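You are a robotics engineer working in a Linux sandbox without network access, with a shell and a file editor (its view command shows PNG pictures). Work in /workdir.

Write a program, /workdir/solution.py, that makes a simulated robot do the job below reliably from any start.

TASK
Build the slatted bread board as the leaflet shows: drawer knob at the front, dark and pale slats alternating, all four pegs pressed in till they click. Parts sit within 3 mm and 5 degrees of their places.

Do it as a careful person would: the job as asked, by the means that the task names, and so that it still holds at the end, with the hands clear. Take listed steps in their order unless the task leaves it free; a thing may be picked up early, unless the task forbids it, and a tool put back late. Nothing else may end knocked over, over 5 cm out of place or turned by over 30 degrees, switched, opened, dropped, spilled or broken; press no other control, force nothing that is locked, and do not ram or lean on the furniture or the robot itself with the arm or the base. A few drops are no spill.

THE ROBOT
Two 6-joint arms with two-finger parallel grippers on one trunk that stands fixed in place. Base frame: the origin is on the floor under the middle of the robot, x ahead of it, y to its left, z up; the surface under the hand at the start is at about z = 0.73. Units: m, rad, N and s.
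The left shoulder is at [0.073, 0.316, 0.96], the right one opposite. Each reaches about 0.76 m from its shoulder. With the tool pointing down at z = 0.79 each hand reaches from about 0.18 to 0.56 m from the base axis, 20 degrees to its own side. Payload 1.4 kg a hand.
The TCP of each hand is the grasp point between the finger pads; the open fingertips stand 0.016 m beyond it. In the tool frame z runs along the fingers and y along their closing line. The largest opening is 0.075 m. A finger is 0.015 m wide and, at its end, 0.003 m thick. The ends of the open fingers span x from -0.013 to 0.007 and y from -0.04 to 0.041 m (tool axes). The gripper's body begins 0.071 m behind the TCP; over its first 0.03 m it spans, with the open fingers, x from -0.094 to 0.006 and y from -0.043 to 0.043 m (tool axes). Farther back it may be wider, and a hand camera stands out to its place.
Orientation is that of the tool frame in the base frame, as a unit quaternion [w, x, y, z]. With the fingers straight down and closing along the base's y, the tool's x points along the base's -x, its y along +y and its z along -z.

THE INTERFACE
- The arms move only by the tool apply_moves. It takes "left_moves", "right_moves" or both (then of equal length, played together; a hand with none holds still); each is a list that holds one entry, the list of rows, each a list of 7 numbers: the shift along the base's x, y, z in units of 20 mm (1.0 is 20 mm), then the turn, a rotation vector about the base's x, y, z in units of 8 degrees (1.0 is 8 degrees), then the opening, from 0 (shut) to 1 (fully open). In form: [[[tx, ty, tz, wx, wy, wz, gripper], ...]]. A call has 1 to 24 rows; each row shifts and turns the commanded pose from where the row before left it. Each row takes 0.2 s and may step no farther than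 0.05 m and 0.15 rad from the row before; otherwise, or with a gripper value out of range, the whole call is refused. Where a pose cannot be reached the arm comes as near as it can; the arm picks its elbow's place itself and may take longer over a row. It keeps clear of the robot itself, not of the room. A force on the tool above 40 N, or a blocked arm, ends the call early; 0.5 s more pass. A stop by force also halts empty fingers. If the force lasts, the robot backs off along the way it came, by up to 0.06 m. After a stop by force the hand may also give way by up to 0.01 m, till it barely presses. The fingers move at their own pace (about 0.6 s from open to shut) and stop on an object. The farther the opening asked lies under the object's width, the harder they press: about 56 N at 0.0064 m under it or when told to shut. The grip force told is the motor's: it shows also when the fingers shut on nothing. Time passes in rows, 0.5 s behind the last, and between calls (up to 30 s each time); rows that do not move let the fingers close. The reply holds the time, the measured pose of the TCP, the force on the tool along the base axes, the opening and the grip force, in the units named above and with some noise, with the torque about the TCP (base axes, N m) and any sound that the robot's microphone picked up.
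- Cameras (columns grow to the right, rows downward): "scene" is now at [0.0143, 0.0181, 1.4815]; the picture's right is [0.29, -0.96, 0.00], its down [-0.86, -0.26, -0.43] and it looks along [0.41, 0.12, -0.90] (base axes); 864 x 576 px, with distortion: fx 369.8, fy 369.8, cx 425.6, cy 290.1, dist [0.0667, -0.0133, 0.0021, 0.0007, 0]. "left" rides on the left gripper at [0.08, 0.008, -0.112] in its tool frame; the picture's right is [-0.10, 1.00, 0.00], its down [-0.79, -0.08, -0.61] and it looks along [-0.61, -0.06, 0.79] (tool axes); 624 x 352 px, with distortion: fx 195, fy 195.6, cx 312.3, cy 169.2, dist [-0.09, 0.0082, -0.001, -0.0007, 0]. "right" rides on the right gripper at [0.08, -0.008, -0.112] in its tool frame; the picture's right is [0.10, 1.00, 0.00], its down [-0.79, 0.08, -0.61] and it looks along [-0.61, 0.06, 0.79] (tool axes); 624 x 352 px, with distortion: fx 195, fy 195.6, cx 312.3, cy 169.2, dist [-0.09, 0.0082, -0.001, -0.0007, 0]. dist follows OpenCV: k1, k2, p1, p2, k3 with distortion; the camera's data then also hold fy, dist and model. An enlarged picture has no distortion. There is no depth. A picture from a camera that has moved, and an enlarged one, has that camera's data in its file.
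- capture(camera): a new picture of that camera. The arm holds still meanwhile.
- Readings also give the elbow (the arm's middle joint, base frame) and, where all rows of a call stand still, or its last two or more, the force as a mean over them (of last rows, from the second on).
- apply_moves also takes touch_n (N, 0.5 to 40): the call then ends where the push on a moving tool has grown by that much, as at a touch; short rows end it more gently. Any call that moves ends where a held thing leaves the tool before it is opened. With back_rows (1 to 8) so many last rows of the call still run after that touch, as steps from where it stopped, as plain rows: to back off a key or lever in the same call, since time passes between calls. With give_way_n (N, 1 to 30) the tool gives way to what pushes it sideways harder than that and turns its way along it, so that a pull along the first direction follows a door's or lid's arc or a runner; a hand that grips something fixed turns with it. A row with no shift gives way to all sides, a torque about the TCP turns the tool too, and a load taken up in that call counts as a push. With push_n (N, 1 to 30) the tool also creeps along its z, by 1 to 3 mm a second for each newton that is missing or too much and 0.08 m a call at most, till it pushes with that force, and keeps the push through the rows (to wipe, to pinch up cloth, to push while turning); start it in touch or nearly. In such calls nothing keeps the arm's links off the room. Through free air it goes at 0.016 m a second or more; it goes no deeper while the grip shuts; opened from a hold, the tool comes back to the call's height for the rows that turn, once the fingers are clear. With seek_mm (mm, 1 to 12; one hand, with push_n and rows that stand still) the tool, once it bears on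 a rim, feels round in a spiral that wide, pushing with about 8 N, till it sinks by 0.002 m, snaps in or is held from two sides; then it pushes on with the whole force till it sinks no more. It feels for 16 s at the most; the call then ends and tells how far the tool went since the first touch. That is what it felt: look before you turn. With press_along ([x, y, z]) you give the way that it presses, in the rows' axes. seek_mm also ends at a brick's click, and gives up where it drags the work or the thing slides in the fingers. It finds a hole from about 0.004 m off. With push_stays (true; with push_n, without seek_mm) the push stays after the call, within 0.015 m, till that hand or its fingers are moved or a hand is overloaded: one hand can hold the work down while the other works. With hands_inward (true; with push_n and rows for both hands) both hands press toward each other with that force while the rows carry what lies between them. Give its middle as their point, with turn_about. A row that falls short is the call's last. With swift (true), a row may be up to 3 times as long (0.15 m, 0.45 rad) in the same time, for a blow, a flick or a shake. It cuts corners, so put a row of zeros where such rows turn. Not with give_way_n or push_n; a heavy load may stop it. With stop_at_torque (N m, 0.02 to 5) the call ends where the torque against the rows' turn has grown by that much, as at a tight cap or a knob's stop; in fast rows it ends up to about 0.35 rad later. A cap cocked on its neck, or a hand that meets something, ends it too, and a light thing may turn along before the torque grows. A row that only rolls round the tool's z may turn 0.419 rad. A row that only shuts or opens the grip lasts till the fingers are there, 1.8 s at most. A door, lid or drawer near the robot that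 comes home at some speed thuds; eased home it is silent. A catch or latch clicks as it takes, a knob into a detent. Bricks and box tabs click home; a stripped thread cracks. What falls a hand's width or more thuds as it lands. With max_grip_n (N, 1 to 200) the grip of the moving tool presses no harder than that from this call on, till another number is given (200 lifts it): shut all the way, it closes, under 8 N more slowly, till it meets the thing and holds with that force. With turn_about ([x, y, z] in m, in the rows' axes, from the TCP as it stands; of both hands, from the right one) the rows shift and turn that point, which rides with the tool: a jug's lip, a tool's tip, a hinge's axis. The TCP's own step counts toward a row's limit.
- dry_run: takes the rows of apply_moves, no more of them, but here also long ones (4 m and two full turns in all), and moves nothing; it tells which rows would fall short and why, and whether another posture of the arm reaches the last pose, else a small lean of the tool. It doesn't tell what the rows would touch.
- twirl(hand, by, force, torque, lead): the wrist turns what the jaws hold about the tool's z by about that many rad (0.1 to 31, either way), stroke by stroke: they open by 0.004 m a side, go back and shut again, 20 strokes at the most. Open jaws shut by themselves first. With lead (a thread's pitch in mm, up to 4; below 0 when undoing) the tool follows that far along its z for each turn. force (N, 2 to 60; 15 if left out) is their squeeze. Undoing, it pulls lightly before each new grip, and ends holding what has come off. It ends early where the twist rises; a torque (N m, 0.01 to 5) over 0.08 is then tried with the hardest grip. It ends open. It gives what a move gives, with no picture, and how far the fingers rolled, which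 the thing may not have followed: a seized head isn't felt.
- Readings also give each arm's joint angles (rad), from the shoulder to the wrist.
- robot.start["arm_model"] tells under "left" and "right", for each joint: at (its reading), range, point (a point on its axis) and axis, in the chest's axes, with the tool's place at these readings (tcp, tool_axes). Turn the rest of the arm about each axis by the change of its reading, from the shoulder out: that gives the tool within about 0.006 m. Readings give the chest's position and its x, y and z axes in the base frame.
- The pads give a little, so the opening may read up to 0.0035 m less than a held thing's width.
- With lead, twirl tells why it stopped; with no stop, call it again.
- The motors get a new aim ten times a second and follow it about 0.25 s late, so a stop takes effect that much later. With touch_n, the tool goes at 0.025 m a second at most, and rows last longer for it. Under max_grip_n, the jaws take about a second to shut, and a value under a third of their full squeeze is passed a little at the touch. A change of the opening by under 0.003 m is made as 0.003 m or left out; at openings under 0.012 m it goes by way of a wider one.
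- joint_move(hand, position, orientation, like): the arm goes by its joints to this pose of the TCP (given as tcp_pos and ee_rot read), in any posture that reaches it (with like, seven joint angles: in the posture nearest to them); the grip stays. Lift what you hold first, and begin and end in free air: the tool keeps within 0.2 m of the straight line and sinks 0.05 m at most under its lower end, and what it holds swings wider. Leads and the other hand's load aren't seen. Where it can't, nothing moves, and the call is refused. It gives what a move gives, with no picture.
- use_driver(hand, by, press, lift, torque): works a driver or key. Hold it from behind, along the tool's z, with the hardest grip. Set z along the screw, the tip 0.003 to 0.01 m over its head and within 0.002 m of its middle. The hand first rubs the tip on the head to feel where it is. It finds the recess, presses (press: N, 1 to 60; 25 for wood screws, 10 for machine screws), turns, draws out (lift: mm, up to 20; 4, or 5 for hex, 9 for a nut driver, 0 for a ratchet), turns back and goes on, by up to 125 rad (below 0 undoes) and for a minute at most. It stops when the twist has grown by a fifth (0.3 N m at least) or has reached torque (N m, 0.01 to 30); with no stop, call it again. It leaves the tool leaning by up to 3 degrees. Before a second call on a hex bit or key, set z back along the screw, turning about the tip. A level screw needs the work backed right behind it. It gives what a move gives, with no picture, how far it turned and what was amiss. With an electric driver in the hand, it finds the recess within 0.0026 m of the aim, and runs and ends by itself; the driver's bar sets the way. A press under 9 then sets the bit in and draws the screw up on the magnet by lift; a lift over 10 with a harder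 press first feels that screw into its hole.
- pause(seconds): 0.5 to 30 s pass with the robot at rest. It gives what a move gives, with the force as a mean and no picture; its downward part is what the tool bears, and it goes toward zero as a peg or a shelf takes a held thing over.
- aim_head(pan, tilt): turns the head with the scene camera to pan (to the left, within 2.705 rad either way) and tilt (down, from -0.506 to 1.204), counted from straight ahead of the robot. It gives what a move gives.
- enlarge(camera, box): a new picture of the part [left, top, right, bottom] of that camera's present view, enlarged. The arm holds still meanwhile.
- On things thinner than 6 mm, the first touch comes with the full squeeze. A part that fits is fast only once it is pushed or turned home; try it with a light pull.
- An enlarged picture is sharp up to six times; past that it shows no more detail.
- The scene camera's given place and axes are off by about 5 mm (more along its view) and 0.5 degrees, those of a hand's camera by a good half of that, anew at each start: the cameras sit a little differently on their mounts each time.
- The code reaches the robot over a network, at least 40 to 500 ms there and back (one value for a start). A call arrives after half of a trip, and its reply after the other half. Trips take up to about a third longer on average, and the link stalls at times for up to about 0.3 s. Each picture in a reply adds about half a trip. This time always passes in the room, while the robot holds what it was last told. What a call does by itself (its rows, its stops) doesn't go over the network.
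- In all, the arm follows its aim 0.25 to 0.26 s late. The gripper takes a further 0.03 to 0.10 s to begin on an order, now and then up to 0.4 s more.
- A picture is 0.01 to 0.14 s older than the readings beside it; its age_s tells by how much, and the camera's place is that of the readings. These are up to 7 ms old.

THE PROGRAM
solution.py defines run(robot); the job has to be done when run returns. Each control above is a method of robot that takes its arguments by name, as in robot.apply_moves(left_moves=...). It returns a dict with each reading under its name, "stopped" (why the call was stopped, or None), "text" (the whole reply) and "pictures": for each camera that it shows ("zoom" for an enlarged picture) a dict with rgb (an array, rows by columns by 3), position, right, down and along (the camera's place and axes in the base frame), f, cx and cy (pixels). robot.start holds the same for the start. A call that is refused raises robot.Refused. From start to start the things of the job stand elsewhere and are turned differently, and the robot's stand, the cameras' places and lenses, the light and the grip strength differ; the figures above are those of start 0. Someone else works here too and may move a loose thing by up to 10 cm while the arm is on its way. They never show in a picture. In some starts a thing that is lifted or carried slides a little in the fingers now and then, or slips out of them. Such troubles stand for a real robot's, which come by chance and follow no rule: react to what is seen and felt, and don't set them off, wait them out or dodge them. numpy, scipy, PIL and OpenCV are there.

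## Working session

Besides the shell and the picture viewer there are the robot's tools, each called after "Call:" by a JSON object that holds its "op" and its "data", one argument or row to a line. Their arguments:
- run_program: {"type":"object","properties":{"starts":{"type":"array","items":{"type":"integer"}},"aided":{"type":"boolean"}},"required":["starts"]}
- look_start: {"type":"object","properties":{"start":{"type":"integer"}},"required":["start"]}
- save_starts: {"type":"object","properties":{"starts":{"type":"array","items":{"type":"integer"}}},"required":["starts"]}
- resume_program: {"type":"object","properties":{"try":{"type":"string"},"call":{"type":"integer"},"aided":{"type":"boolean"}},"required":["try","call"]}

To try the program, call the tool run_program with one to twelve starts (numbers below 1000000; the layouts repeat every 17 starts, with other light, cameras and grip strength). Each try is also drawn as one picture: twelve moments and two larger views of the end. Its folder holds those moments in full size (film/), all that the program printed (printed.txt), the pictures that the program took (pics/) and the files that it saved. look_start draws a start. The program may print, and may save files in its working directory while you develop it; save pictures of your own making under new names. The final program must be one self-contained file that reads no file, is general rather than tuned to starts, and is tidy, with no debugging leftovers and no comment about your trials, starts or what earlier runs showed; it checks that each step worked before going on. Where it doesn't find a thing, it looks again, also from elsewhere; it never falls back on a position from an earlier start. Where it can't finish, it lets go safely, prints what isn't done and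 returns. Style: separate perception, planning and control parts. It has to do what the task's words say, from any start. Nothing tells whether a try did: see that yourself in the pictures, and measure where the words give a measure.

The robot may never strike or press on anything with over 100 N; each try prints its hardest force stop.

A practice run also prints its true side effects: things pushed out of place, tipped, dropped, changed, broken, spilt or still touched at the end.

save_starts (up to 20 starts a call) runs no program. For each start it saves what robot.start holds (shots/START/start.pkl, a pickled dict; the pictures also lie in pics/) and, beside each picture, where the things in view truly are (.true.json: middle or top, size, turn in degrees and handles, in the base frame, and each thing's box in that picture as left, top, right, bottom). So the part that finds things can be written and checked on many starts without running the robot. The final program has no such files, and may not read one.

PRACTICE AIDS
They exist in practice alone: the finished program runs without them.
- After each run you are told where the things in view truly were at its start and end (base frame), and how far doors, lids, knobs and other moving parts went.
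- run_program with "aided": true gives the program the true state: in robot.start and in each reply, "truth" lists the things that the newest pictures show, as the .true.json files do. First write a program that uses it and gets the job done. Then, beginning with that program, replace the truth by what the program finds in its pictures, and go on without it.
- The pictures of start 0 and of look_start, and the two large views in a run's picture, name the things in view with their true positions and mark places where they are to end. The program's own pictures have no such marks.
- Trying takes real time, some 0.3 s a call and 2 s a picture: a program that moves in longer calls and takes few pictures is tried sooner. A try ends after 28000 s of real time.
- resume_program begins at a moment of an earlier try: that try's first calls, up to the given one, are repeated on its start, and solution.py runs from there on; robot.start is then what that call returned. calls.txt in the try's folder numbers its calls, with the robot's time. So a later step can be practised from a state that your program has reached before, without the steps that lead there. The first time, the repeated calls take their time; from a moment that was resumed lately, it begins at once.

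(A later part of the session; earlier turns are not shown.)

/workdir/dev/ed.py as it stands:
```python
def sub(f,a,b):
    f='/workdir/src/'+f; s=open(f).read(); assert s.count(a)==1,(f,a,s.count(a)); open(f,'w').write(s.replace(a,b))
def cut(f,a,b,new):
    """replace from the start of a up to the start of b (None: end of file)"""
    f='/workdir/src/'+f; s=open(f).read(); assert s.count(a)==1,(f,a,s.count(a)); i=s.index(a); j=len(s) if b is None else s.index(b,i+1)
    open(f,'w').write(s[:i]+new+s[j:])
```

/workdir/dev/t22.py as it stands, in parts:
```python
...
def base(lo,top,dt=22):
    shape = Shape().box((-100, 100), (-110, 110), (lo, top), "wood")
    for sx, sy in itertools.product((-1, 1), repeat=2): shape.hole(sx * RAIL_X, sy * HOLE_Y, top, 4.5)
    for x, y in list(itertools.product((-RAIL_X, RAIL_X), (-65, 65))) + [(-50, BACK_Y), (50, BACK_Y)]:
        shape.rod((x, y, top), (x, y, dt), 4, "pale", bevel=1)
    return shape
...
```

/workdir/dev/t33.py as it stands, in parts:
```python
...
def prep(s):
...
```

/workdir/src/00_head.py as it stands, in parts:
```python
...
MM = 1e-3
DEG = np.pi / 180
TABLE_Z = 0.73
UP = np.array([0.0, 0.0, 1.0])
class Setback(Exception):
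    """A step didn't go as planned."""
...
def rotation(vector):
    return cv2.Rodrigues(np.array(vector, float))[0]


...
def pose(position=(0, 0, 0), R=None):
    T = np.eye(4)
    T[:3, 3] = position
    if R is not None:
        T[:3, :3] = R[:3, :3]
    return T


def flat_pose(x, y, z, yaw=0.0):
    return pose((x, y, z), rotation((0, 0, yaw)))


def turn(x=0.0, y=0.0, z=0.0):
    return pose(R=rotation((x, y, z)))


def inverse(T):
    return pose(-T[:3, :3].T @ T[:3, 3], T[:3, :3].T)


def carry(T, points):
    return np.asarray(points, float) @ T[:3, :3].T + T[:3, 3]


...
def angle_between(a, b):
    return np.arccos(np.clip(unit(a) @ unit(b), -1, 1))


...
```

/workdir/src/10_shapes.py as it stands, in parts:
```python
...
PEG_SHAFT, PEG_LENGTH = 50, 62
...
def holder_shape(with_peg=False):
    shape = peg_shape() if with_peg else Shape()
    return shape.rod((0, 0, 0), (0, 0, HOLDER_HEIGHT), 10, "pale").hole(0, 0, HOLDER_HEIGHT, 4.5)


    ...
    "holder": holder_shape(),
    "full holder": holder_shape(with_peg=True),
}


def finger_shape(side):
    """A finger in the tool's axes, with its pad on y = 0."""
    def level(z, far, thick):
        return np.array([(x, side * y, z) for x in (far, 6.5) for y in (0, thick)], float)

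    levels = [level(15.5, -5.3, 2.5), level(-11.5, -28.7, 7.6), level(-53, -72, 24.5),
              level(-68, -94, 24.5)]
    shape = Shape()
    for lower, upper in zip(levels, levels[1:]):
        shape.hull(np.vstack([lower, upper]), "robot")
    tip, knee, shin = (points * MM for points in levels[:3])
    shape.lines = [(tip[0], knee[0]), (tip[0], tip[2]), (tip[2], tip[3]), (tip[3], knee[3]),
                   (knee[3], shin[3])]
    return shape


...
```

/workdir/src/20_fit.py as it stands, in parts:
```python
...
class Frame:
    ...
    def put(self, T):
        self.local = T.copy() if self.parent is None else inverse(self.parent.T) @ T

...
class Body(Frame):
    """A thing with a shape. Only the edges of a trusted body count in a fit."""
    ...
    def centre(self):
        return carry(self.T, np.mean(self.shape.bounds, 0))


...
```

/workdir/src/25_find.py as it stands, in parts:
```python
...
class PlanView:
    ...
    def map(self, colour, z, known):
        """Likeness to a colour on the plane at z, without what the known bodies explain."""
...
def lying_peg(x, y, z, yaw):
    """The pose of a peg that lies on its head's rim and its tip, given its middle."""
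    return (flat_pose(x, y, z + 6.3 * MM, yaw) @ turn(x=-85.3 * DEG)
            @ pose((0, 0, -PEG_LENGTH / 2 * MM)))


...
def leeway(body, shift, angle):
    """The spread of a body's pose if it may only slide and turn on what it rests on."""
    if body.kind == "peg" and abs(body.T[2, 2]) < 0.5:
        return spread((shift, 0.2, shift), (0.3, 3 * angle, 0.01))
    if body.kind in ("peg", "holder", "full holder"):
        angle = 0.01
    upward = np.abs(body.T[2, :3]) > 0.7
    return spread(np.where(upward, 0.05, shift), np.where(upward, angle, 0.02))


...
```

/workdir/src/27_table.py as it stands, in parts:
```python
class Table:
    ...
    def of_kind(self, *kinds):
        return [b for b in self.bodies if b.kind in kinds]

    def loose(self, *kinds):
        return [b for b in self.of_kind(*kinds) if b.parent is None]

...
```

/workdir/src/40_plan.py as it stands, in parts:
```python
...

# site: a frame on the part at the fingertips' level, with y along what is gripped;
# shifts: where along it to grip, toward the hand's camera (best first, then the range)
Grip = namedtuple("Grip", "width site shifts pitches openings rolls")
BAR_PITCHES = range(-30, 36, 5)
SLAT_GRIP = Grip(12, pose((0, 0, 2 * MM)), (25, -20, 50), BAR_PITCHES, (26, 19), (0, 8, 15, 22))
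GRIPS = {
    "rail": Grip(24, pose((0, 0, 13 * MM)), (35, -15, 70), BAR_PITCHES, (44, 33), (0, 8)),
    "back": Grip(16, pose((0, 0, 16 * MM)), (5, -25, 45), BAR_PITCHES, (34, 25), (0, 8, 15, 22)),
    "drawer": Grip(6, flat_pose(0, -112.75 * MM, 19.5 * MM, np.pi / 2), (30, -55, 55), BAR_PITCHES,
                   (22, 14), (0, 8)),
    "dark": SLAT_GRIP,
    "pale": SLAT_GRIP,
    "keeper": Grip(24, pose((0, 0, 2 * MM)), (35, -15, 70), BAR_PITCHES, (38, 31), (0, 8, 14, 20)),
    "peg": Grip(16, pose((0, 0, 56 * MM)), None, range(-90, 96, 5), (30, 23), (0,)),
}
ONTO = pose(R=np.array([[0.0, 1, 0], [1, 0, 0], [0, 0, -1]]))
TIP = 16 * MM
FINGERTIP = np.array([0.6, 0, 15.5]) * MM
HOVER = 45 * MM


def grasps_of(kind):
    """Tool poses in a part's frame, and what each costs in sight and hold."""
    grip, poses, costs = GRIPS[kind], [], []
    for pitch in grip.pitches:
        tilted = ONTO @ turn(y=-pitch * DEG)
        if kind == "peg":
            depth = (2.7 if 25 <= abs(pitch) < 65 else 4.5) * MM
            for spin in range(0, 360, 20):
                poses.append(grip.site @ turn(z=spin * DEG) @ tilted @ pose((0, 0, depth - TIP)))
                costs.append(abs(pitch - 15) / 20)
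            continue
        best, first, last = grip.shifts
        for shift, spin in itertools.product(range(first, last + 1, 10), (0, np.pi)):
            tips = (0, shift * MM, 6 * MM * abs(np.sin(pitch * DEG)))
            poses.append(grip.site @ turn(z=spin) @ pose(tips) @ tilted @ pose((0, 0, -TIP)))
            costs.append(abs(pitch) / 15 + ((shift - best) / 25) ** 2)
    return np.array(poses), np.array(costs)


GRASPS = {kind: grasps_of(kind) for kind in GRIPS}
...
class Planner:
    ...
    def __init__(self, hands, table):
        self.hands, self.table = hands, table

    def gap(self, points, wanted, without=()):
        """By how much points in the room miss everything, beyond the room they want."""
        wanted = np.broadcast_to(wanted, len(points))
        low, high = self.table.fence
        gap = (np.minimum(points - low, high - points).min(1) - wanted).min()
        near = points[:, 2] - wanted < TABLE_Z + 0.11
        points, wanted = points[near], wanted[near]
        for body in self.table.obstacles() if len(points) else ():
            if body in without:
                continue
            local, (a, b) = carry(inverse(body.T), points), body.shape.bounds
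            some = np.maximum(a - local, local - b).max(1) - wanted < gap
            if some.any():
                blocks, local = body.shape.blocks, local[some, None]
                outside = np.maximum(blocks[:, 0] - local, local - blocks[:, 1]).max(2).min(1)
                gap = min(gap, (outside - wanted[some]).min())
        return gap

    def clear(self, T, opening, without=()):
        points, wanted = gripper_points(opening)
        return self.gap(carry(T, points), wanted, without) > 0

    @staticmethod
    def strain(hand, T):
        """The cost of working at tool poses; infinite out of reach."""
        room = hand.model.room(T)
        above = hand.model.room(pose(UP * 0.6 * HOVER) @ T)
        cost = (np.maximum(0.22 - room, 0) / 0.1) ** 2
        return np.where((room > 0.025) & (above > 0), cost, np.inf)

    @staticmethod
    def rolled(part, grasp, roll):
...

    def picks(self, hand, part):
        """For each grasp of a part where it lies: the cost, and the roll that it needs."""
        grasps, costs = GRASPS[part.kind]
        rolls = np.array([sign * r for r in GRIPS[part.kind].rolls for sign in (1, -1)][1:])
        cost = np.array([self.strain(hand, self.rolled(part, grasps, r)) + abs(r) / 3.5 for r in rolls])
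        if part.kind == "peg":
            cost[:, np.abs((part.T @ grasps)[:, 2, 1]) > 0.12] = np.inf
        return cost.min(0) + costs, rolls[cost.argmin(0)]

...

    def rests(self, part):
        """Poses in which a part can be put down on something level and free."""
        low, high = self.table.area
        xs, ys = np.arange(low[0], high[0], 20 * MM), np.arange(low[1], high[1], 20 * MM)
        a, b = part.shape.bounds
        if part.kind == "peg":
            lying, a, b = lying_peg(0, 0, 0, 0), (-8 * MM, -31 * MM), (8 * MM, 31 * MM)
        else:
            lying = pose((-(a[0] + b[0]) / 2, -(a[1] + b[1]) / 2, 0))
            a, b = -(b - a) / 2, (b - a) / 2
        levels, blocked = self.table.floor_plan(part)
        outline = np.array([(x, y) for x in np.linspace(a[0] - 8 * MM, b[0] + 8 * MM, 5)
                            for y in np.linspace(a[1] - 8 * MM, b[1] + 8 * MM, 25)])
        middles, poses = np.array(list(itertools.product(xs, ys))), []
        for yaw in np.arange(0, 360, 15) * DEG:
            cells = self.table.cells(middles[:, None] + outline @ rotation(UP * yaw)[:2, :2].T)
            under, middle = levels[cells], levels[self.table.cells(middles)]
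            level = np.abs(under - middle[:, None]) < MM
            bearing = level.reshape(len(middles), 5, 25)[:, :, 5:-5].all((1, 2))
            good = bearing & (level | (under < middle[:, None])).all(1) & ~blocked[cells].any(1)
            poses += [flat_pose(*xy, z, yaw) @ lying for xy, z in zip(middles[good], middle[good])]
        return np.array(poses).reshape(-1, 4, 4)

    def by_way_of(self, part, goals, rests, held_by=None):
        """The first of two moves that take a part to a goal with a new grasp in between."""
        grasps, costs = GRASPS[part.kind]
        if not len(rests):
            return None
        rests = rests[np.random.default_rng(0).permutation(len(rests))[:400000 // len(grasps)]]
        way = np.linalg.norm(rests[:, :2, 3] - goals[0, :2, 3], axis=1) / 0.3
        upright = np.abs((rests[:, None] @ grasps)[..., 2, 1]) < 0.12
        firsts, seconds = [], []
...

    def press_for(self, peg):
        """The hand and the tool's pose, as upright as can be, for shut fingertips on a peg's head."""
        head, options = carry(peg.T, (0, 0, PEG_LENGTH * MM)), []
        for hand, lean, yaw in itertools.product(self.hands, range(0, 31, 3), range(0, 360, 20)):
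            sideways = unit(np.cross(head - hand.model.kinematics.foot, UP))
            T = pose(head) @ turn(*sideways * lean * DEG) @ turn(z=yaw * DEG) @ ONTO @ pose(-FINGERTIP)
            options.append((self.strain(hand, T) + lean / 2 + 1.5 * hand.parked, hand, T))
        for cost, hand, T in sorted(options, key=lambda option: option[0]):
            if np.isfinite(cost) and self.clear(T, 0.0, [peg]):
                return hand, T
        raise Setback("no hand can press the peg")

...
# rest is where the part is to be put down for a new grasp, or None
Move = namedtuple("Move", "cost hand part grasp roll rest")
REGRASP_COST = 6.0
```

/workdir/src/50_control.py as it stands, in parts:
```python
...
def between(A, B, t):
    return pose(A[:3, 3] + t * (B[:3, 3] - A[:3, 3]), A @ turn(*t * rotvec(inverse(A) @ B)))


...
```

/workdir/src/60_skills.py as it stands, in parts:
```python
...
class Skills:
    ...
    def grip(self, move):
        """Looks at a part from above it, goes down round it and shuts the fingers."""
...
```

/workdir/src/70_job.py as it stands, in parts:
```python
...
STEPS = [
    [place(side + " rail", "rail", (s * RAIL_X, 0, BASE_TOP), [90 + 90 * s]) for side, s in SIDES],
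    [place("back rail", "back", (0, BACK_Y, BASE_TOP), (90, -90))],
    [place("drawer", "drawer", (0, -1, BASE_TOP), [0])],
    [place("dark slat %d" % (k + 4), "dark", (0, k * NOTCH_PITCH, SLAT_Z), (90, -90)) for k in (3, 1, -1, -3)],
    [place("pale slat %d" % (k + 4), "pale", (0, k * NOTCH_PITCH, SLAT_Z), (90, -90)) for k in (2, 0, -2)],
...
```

View /workdir/tmp/a.png

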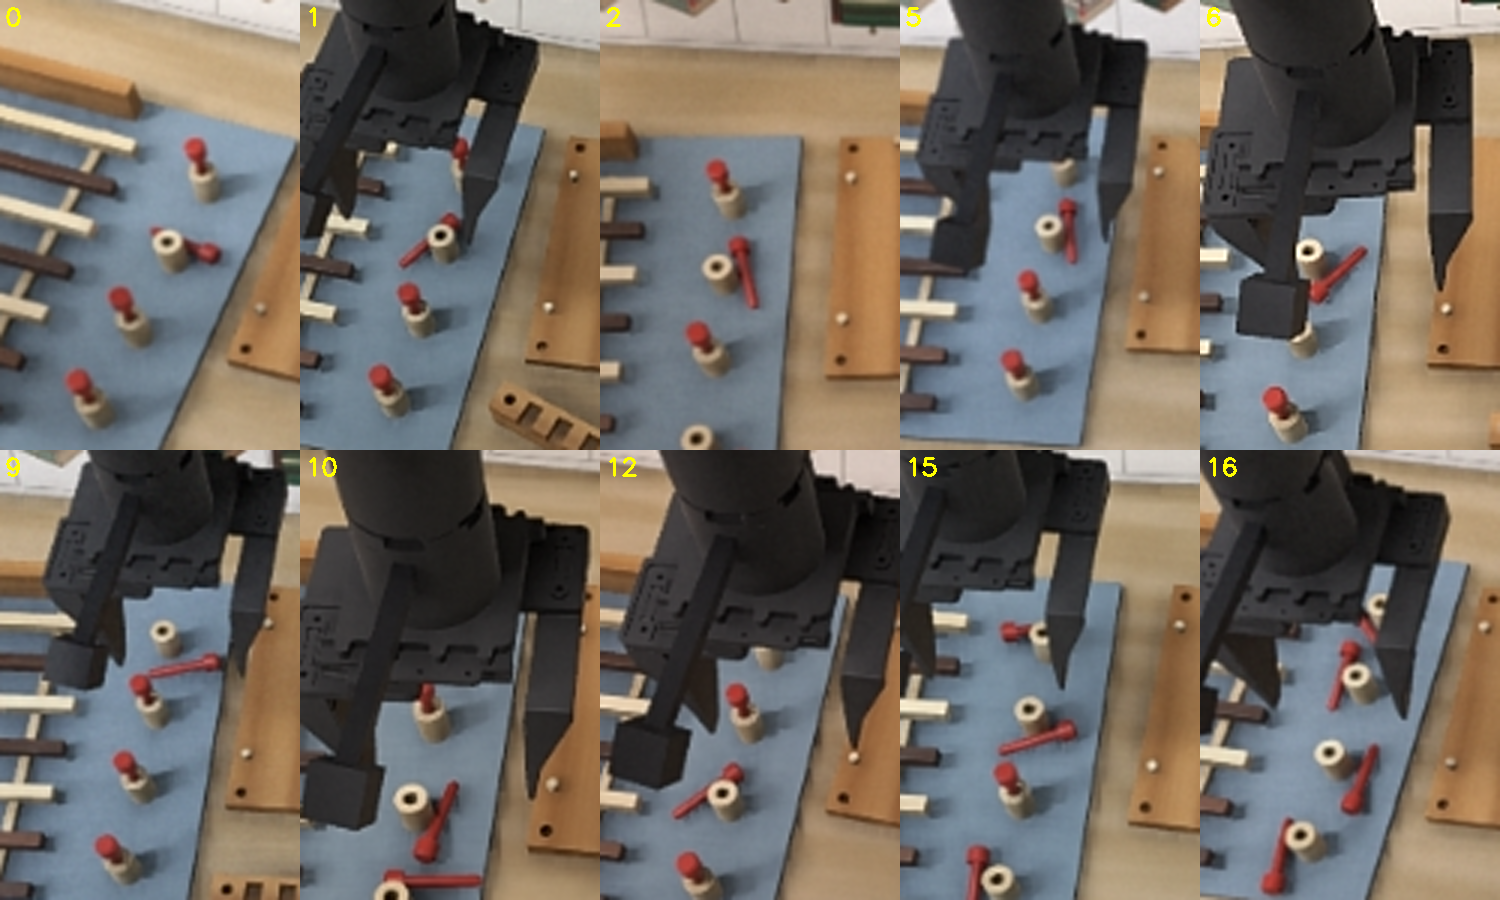

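```bash
cd /workdir && cp -r src bak/src_c && cd dev && cat > e1.py <<'E'
from ed import *
f='40_plan.py'
cut(f,'# site: a frame on the part','SKINS = ','''# site: a frame on the part at the fingertips' level, with y along what is gripped;
# shifts: where along it to grip, toward the hand's camera (best first, then the range);
# spares: by how much the fingers open beyond the width, if there is room
Grip = namedtuple("Grip", "width site shifts spares rolls")
SLAT_GRIP = Grip(12, pose((0, 0, 2 * MM)), (25, -20, 50), (14, 7), (0, 8, 15, 22))
GRIPS = {
    "rail": Grip(24, pose((0, 0, 13 * MM)), (35, -15, 70), (20, 9), (0, 8)),
    "back": Grip(16, pose((0, 0, 16 * MM)), (5, -25, 45), (18, 9), (0, 8, 15, 22)),
    "drawer": Grip(6, flat_pose(0, -112.75 * MM, 19.5 * MM, np.pi / 2), (30, -55, 55), (16, 8), (0, 8)),
    "dark": SLAT_GRIP,
    "pale": SLAT_GRIP,
    "keeper": Grip(24, pose((0, 0, 2 * MM)), (35, -15, 70), (14, 7), (0, 8, 14, 20)),
    "peg": Grip(16, pose((0, 0, 56 * MM)), None, (12, 7), (0,)),
}
ONTO = pose(R=np.array([[0.0, 1, 0], [1, 0, 0], [0, 0, -1]]))
TIP = 16 * MM
FINGERTIP = np.array([0.6, 0, 15.5]) * MM
HOVER = 45 * MM
LETTING_GO = 6 * MM

# Tool poses in a part's frame, what each costs in sight and hold, and the width that it grips
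Grasps = namedtuple("Grasps", "poses costs widths")


def bar_grasps(grip):
    best, first, last = grip.shifts
    for pitch, shift, spin in itertools.product(range(-30, 36, 5), range(first, last + 1, 10), (0, np.pi)):
        tips = pose((0, shift * MM, 6 * MM * abs(np.sin(pitch * DEG))))
        yield (grip.site @ turn(z=spin) @ tips @ ONTO @ turn(y=-pitch * DEG) @ pose((0, 0, -TIP)),
               abs(pitch) / 15 + ((shift - best) / 25) ** 2, grip.width * MM)


def head_grasps(grip):
    """With the pitch at zero the peg points along the fingers; above zero the camera sees its tip."""
    for pitch, spin in itertools.product(range(-10, 71, 5), range(0, 360, 20)):
        depth = (2.7 if 25 <= pitch < 65 else 4.5) * MM
        yield (grip.site @ turn(z=spin * DEG) @ ONTO @ turn(y=-pitch * DEG) @ pose((0, 0, depth - TIP)),
               abs(pitch - 15) / 20, grip.width * MM)


def lying_grasps():
    """Ways to lift a lying peg out of a tight spot: by its head, by its shaft or between its ends."""
    holds = []
    for (z, width, cost), pitch, lean, flip in itertools.product(
            ((56, 16, 0), (60, 16, 0.7), (16, 8, 1), (7, 8, 1.3)), range(55, 130, 10), (0, 10, -10, 20, -20), (1, -1)):
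        holds.append((pose((0, 0, z * MM)) @ turn(z=lean * DEG) @ ONTO @ turn(y=pitch * DEG) @ turn(z=(1 - flip) * np.pi / 2),
                      cost + abs(pitch - 85) / 25 + abs(lean) / 8, width * MM))
    for lean, flip in itertools.product(range(-30, 31, 6), (1, -1)):
        holds.append((pose((0, 0, PEG_LENGTH / 2 * MM)) @ turn(z=lean * DEG) @ ONTO @ turn(y=np.pi / 2)
                      @ turn(z=flip * np.pi / 2), 2.5 + abs(lean) / 12, PEG_LENGTH * MM))
    for T, cost, width in holds:
        lying = lying_peg(0, 0, 0, 0) @ T
        T = T @ pose((-np.clip(-12 * lying[2, 0], -3, 3) * MM, 0, 0))
        corners = [(x * MM, y * (width / 2 + 6 * MM), 0) for x in (-5.3, 6.5) for y in (-1, 1)]
        height = carry(lying_peg(0, 0, 0, 0) @ T, corners)[:, 2].min()
        depth = min((height - 0.7 * MM) / -lying[2, 2], 5 * MM)
        if depth > 0.8 * MM:
            yield T @ pose((0, 0, depth - TIP)), cost + max(3 - depth / MM, 0), width


def tabulated(grasps):
    return Grasps(*map(np.array, zip(*grasps)))


GRASPS = {kind: tabulated((head_grasps if kind == "peg" else bar_grasps)(grip)) for kind, grip in GRIPS.items()}
LYING_GRASPS = tabulated(lying_grasps())
''')
sub(f,'''        self.hands, self.table = hands, table
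''','''        self.hands, self.table, self.shunned = hands, table, []
''')
sub(f,'''            some = np.maximum(a - local, local - b).max(1) - wanted < gap
''','''            if body.kind in ROUND:
                local = np.c_[np.hypot(local[:, 0], local[:, 1]), 0 * local[:, 1], local[:, 2]]
            some = np.maximum(a - local, local - b).max(1) - wanted < gap
''')
cut(f,'''    @staticmethod
    def strain''','''    @staticmethod
    def rolled''','''    def shun(self, hand):
        """Makes poses like the one in which a hand came to grief less attractive."""
        self.shunned.append((hand, hand.frame.T))

    def strain(self, hand, T):
        """The cost of working at tool poses; infinite out of reach."""
        room = hand.model.room(T)
        above = hand.model.room(pose(UP * 0.6 * HOVER) @ T)
        cost = (np.maximum(0.22 - room, 0) / 0.1) ** 2
        for bad in (pose_ for owner, pose_ in self.shunned if owner is hand):
            cost = cost + 2.0 * ((np.linalg.norm(T[..., :2, 3] - bad[:2, 3], axis=-1) < 15 * MM)
                                 & (np.linalg.norm(T[..., :3, :3] - bad[:3, :3], axis=(-1, -2)) < 0.2))
        return np.where((room > 0.025) & (above > 0), cost, np.inf)

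''')
cut(f,'    def picks(self','    def rests(self','''    def picks(self, hand, part, grasps):
        """For each grasp of a part where it lies: the cost, and the roll that it needs."""
        rolls = np.array([sign * r for r in GRIPS[part.kind].rolls for sign in (1, -1)][1:])
        cost = np.array([self.strain(hand, self.rolled(part, grasps.poses, r)) + abs(r) / 3.5 for r in rolls])
        if part.kind == "peg" and grasps is not LYING_GRASPS:
            cost[:, np.abs((part.T @ grasps.poses)[:, 2, 1]) > 0.12] = np.inf
        return cost.min(0) + grasps.costs, rolls[cost.argmin(0)]

    def opening_for(self, part, T, width):
        """The widest opening with which the fingers fit round a part, or None."""
        openings = (width + spare * MM for spare in GRIPS[part.kind].spares)
        return next((opening for opening in openings if self.clear(T, opening)), None)

    def can_leave(self, part, goal, grasp, width):
        """Whether the fingers fit, and can open, with a part at a goal."""
        before = part.local
        part.put(goal)
        fits = self.clear(goal @ grasp, width + LETTING_GO)
        part.local = before
        return fits

    def direct(self, part, goals):
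        """The cheapest way of taking a part to one of the goals in one grasp."""
        grasps, best = GRASPS[part.kind], None
        for hand in self.hands:
            pick, rolls = self.picks(hand, part, grasps)
            total = pick + self.strain(hand, goals[:, None] @ grasps.poses)
            for _ in range(400):
                g, n = np.unravel_index(total.argmin(), total.shape)
                grasp, width = grasps.poses[n], grasps.widths[n]
                if total[g, n] >= (best.cost if best else np.inf):
                    break
                if self.opening_for(part, self.rolled(part, grasp, rolls[n]), width) is None:
                    total[:, n] = np.inf
                elif not self.can_leave(part, goals[g], grasp, width):
                    total[g, n] = np.inf
                else:
                    best = Move(total[g, n], hand, part, grasp, width, rolls[n], None)
        return best

''')
cut(f,'    def by_way_of(self','    def press_for(self','''    def finishing(self, hand, part, goals, grasps):
        """For each grasp: the cost of leaving a part at the best of the goals."""
        costs = self.strain(hand, goals[:, None] @ grasps.poses)
        return np.array([next((costs[g, n] for g in np.argsort(costs[:, n])[:24] if np.isfinite(costs[g, n])
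                               and self.can_leave(part, goals[g], grasp, width)), np.inf)
                         for n, (grasp, width) in enumerate(zip(grasps.poses, grasps.widths))]) + grasps.costs

    def by_way_of(self, part, goals):
        """The first of two moves that take a part to a goal with a new grasp in between."""
        first = second = GRASPS[part.kind]
        rests = self.rests(part)
        if not len(rests) or (part.kind == "peg" and part.T[2, 2] > 0.5):
            return None
        if part.kind == "peg":
            level = (np.abs((rests[0] @ second.poses)[:, 2, 1]) < 0.12) & ((rests[0] @ second.poses)[:, 2, 2] < -0.79)
            first, second = LYING_GRASPS, Grasps(*(column[level] for column in second))
        rests = rests[np.random.default_rng(0).permutation(len(rests))[:1500]]
        way = np.linalg.norm(rests[:, :2, 3] - goals[0, :2, 3], axis=1) / 0.3
        picks = [self.picks(hand, part, first) for hand in self.hands]
        there = np.array([self.strain(hand, rests[:, None] @ first.poses) + pick
                          for hand, (pick, _) in zip(self.hands, picks)])
        on = np.array([self.strain(hand, rests[:, None] @ second.poses) + self.finishing(hand, part, goals, second)
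                       for hand in self.hands])
        for _ in range(1500):
            total = there.min((0, 2)) + on.min((0, 2)) + way
            k = total.argmin()
            if not np.isfinite(total[k]):
                break
            i, n = np.unravel_index(there[:, k].argmin(), there[:, k].shape)
            j, m = np.unravel_index(on[:, k].argmin(), on[:, k].shape)
            grasp, width, roll = first.poses[n], first.widths[n], picks[i][1][n]
            if self.opening_for(part, self.rolled(part, grasp, roll), width) is None:
                there[i, :, n] = np.inf
            elif not self.can_leave(part, rests[k], grasp, width):
                there[:, k, n] = np.inf
            elif not self.can_leave(part, rests[k], second.poses[m], second.widths[m] + 6 * MM):
                on[:, k, m] = np.inf
            else:
                return Move(total[k] + REGRASP_COST, self.hands[i], part, grasp, width, roll, rests[k])
        return None

    def move_for(self, parts, goals):
        """The next move that brings one of the parts toward one of the goals, or None."""
        moves = [m for m in (self.direct(part, goals) for part in parts) if m]
        for part in parts:
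            if min([m.cost for m in moves if m.rest is None] + [np.inf]) > REGRASP_COST + 3 and all(
                    m.rest is None for m in moves):
                moves += [m for m in [self.by_way_of(part, goals)] if m]
        return min(moves, key=lambda move: move.cost, default=None)

    def goal_for(self, hand, goals):
        """The number of the nearest goal that suits the way in which the load lies in the hand, or None."""
        part, grasp = hand.load, inverse(hand.load.local)
        way = np.linalg.norm(goals[:, :3, 3] - part.T[:3, 3], axis=1) / 0.3
        twist = np.linalg.norm(goals[:, :3, :3] - part.T[:3, :3], axis=(1, 2)) / 10
        costs = self.strain(hand, goals @ grasp) + way + twist
        return next((k for k in np.argsort(costs)[:500] if np.isfinite(costs[k])
                     and self.can_leave(part, goals[k], grasp, hand.load_width)), None)

    def rest_for(self, hand):
        """A free place for the load as it is held; a peg may also go into an empty holder."""
        rests = self.rests(hand.load)
        if hand.load.kind == "peg":
            pegs = [peg.T[:3, 3] for peg in self.table.loose("peg")]
            rests = np.array([*rests] + [
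                holder.T @ turn(z=spin * DEG) for holder in self.table.of_kind("holder") for spin in range(0, 360, 20)
                if all(np.linalg.norm(peg - holder.T[:3, 3]) > 5 * MM for peg in pegs)])
        k = self.goal_for(hand, rests)
        if k is None:
            raise Setback("there is no place for the %s" % hand.load.kind)
        return rests[k]

''')
sub(f,'"cost hand part grasp roll rest"','"cost hand part grasp width roll rest"')
sub('10_shapes.py','''def finger_shape(side):''','''def finger_shape(side):''')
sub('10_shapes.py','''    "full holder": holder_shape(with_peg=True),
}
''','''    "full holder": holder_shape(with_peg=True),
}
ROUND = ("peg", "holder", "full holder")
''')
sub('25_find.py','''    if body.kind in ("peg", "holder", "full holder"):''','''    if body.kind in ROUND:''')
E
python3 e1.py && cat > t34.py <<'E'
from t33 import *
import collections
G=LYING_GRASPS; print(len(G.poses),collections.Counter((G.widths*1e3).round()), [(lying_peg(0,0,0,0)@T)[2,2].round(2) for T in G.poses[::40]])
rng=np.random.default_rng(int(sys.argv[1]))
def tl(T): return angle_between(-T[:3,2],UP)/DEG
for s in sys.argv[3:]:
    job=prep(s); P=job.planner; tb=job.table
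    hs=sorted(tb.of_kind('holder'),key=lambda b:b.centre[0]); pegs=tb.of_kind('peg')
    print(s,[h.centre[:2].round(2) for h in hs],len(pegs))
    for it in range(int(sys.argv[2])):
        for p in pegs: tb.bodies.remove(p)
        h=hs[rng.integers(len(hs))]; yaw=rng.uniform(0,2*np.pi); along=rng.uniform(-14,12)*MM; side=rng.choice([-1,1])*rng.uniform(15.5 if along>-5*MM else 18,24)*MM
        xy=h.T[:2,3]+rotation(UP*yaw)[:2,:2]@(side,along)
        peg=Body('peg',lying_peg(*xy,TABLE_Z+8*MM,yaw)); k=rng.integers(4)
        pegs=[peg]+[Body('peg',pose((0,0,0.004))@STEPS[-1][j].seats[0],tb.base) for j in range(k)]; tb.bodies+=pegs
        goals=tb.base.T@STEPS[-1][k].seats; txt=f'h{hs.index(h)} k{k} '
        for _ in range(3):
            t=time.time(); m=P.move_for([peg],goals)
            if m is None: txt+=f' NONE {time.time()-t:.1f}s'; break
            txt+=f' | {m.hand.side} c{m.cost:.1f} w{m.width*1e3:.0f} tilt{tl(peg.T@m.grasp):.0f} p{tl(m.grasp):.0f} {time.time()-t:.1f}s'
            if m.rest is None: break
            peg.put(m.rest); txt+=f' {(m.rest[:2,3]*1e3).round()}'
        print(txt,flush=True)
E
python3 t34.py 0 10 008_start7 009_start13
```

```text
268 Counter({np.float64(16.0): 160, np.float64(8.0): 86, np.float64(62.0): 22}) [np.float64(-0.86), np.float64(-0.99), np.float64(-0.86), np.float64(-0.99), np.float64(-0.86), np.float64(-0.87), np.float64(-0.87)]
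008_start7 [array([0.34, 0.32]), array([0.41, 0.32]), array([0.48, 0.32]), array([0.55, 0.32])] 4
h3 k0  | left c10.0 w8 tilt20 p65 2.4s [397. -36.] | left c1.5 w16 tilt40 p45 0.1s
h3 k2  | left c9.8 w16 tilt20 p105 1.9s [299. -54.] | right c1.8 w16 tilt35 p50 0.1s
h2 k2  | left c9.8 w8 tilt10 p95 2.1s [299. -54.] | right c1.8 w16 tilt35 p50 0.1s
h0 k3  | left c8.8 w16 tilt0 p85 1.8s [395. 266.] | left c1.8 w16 tilt35 p50 0.1s
h0 k0  | left c9.5 w8 tilt0 p85 2.1s [397. -36.] | left c1.5 w16 tilt40 p45 0.1s
h2 k1  | left c5.9 w16 tilt15 p70 0.1s
h3 k2  | left c8.9 w16 tilt20 p105 1.8s [299. -54.] | right c1.8 w16 tilt35 p50 0.1s
h1 k2  | left c2.6 w16 tilt35 p50 0.1s
h1 k2  | left c2.5 w16 tilt25 p60 0.0s
h2 k1  | left c9.3 w16 tilt30 p55 2.1s [395. 266.] | left c1.8 w16 tilt35 p50 0.1s
009_start13 [array([0.39, 0.17]), array([0.46, 0.17]), array([0.53, 0.17]), array([0.6 , 0.17])] 4
h1 k1  | left c9.2 w16 tilt30 p55 2.1s [498. 128.] | left c1.8 w16 tilt35 p50 0.1s
h3 k3  | left c11.3 w8 tilt20 p105 1.9s [410. 129.] | left c1.8 w16 tilt35 p50 0.1s
h2 k2  | left c11.1 w16 tilt32 p55 1.9s [410. 129.] | left c1.8 w16 tilt35 p50 0.1s
h0 k0  | left c1.8 w16 tilt35 p50 0.0s
h2 k3  | left c9.4 w16 tilt30 p55 1.8s [410. 129.] | left c1.8 w16 tilt35 p50 0.1s
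h3 k2  | left c11.4 w16 tilt20 p85 2.0s [418. 168.] | left c1.8 w16 tilt35 p50 0.1s
h1 k3  | left c1.8 w16 tilt35 p50 0.1s
h2 k1  | left c1.8 w16 tilt35 p50 0.1s
h1 k1  | left c8.0 w16 tilt0 p85 2.0s [498. 128.] | left c1.8 w16 tilt35 p50 0.1s
h2 k0  | left c9.5 w16 tilt20 p105 2.0s [410. 129.] | left c1.8 w16 tilt35 p50 0.0s
```

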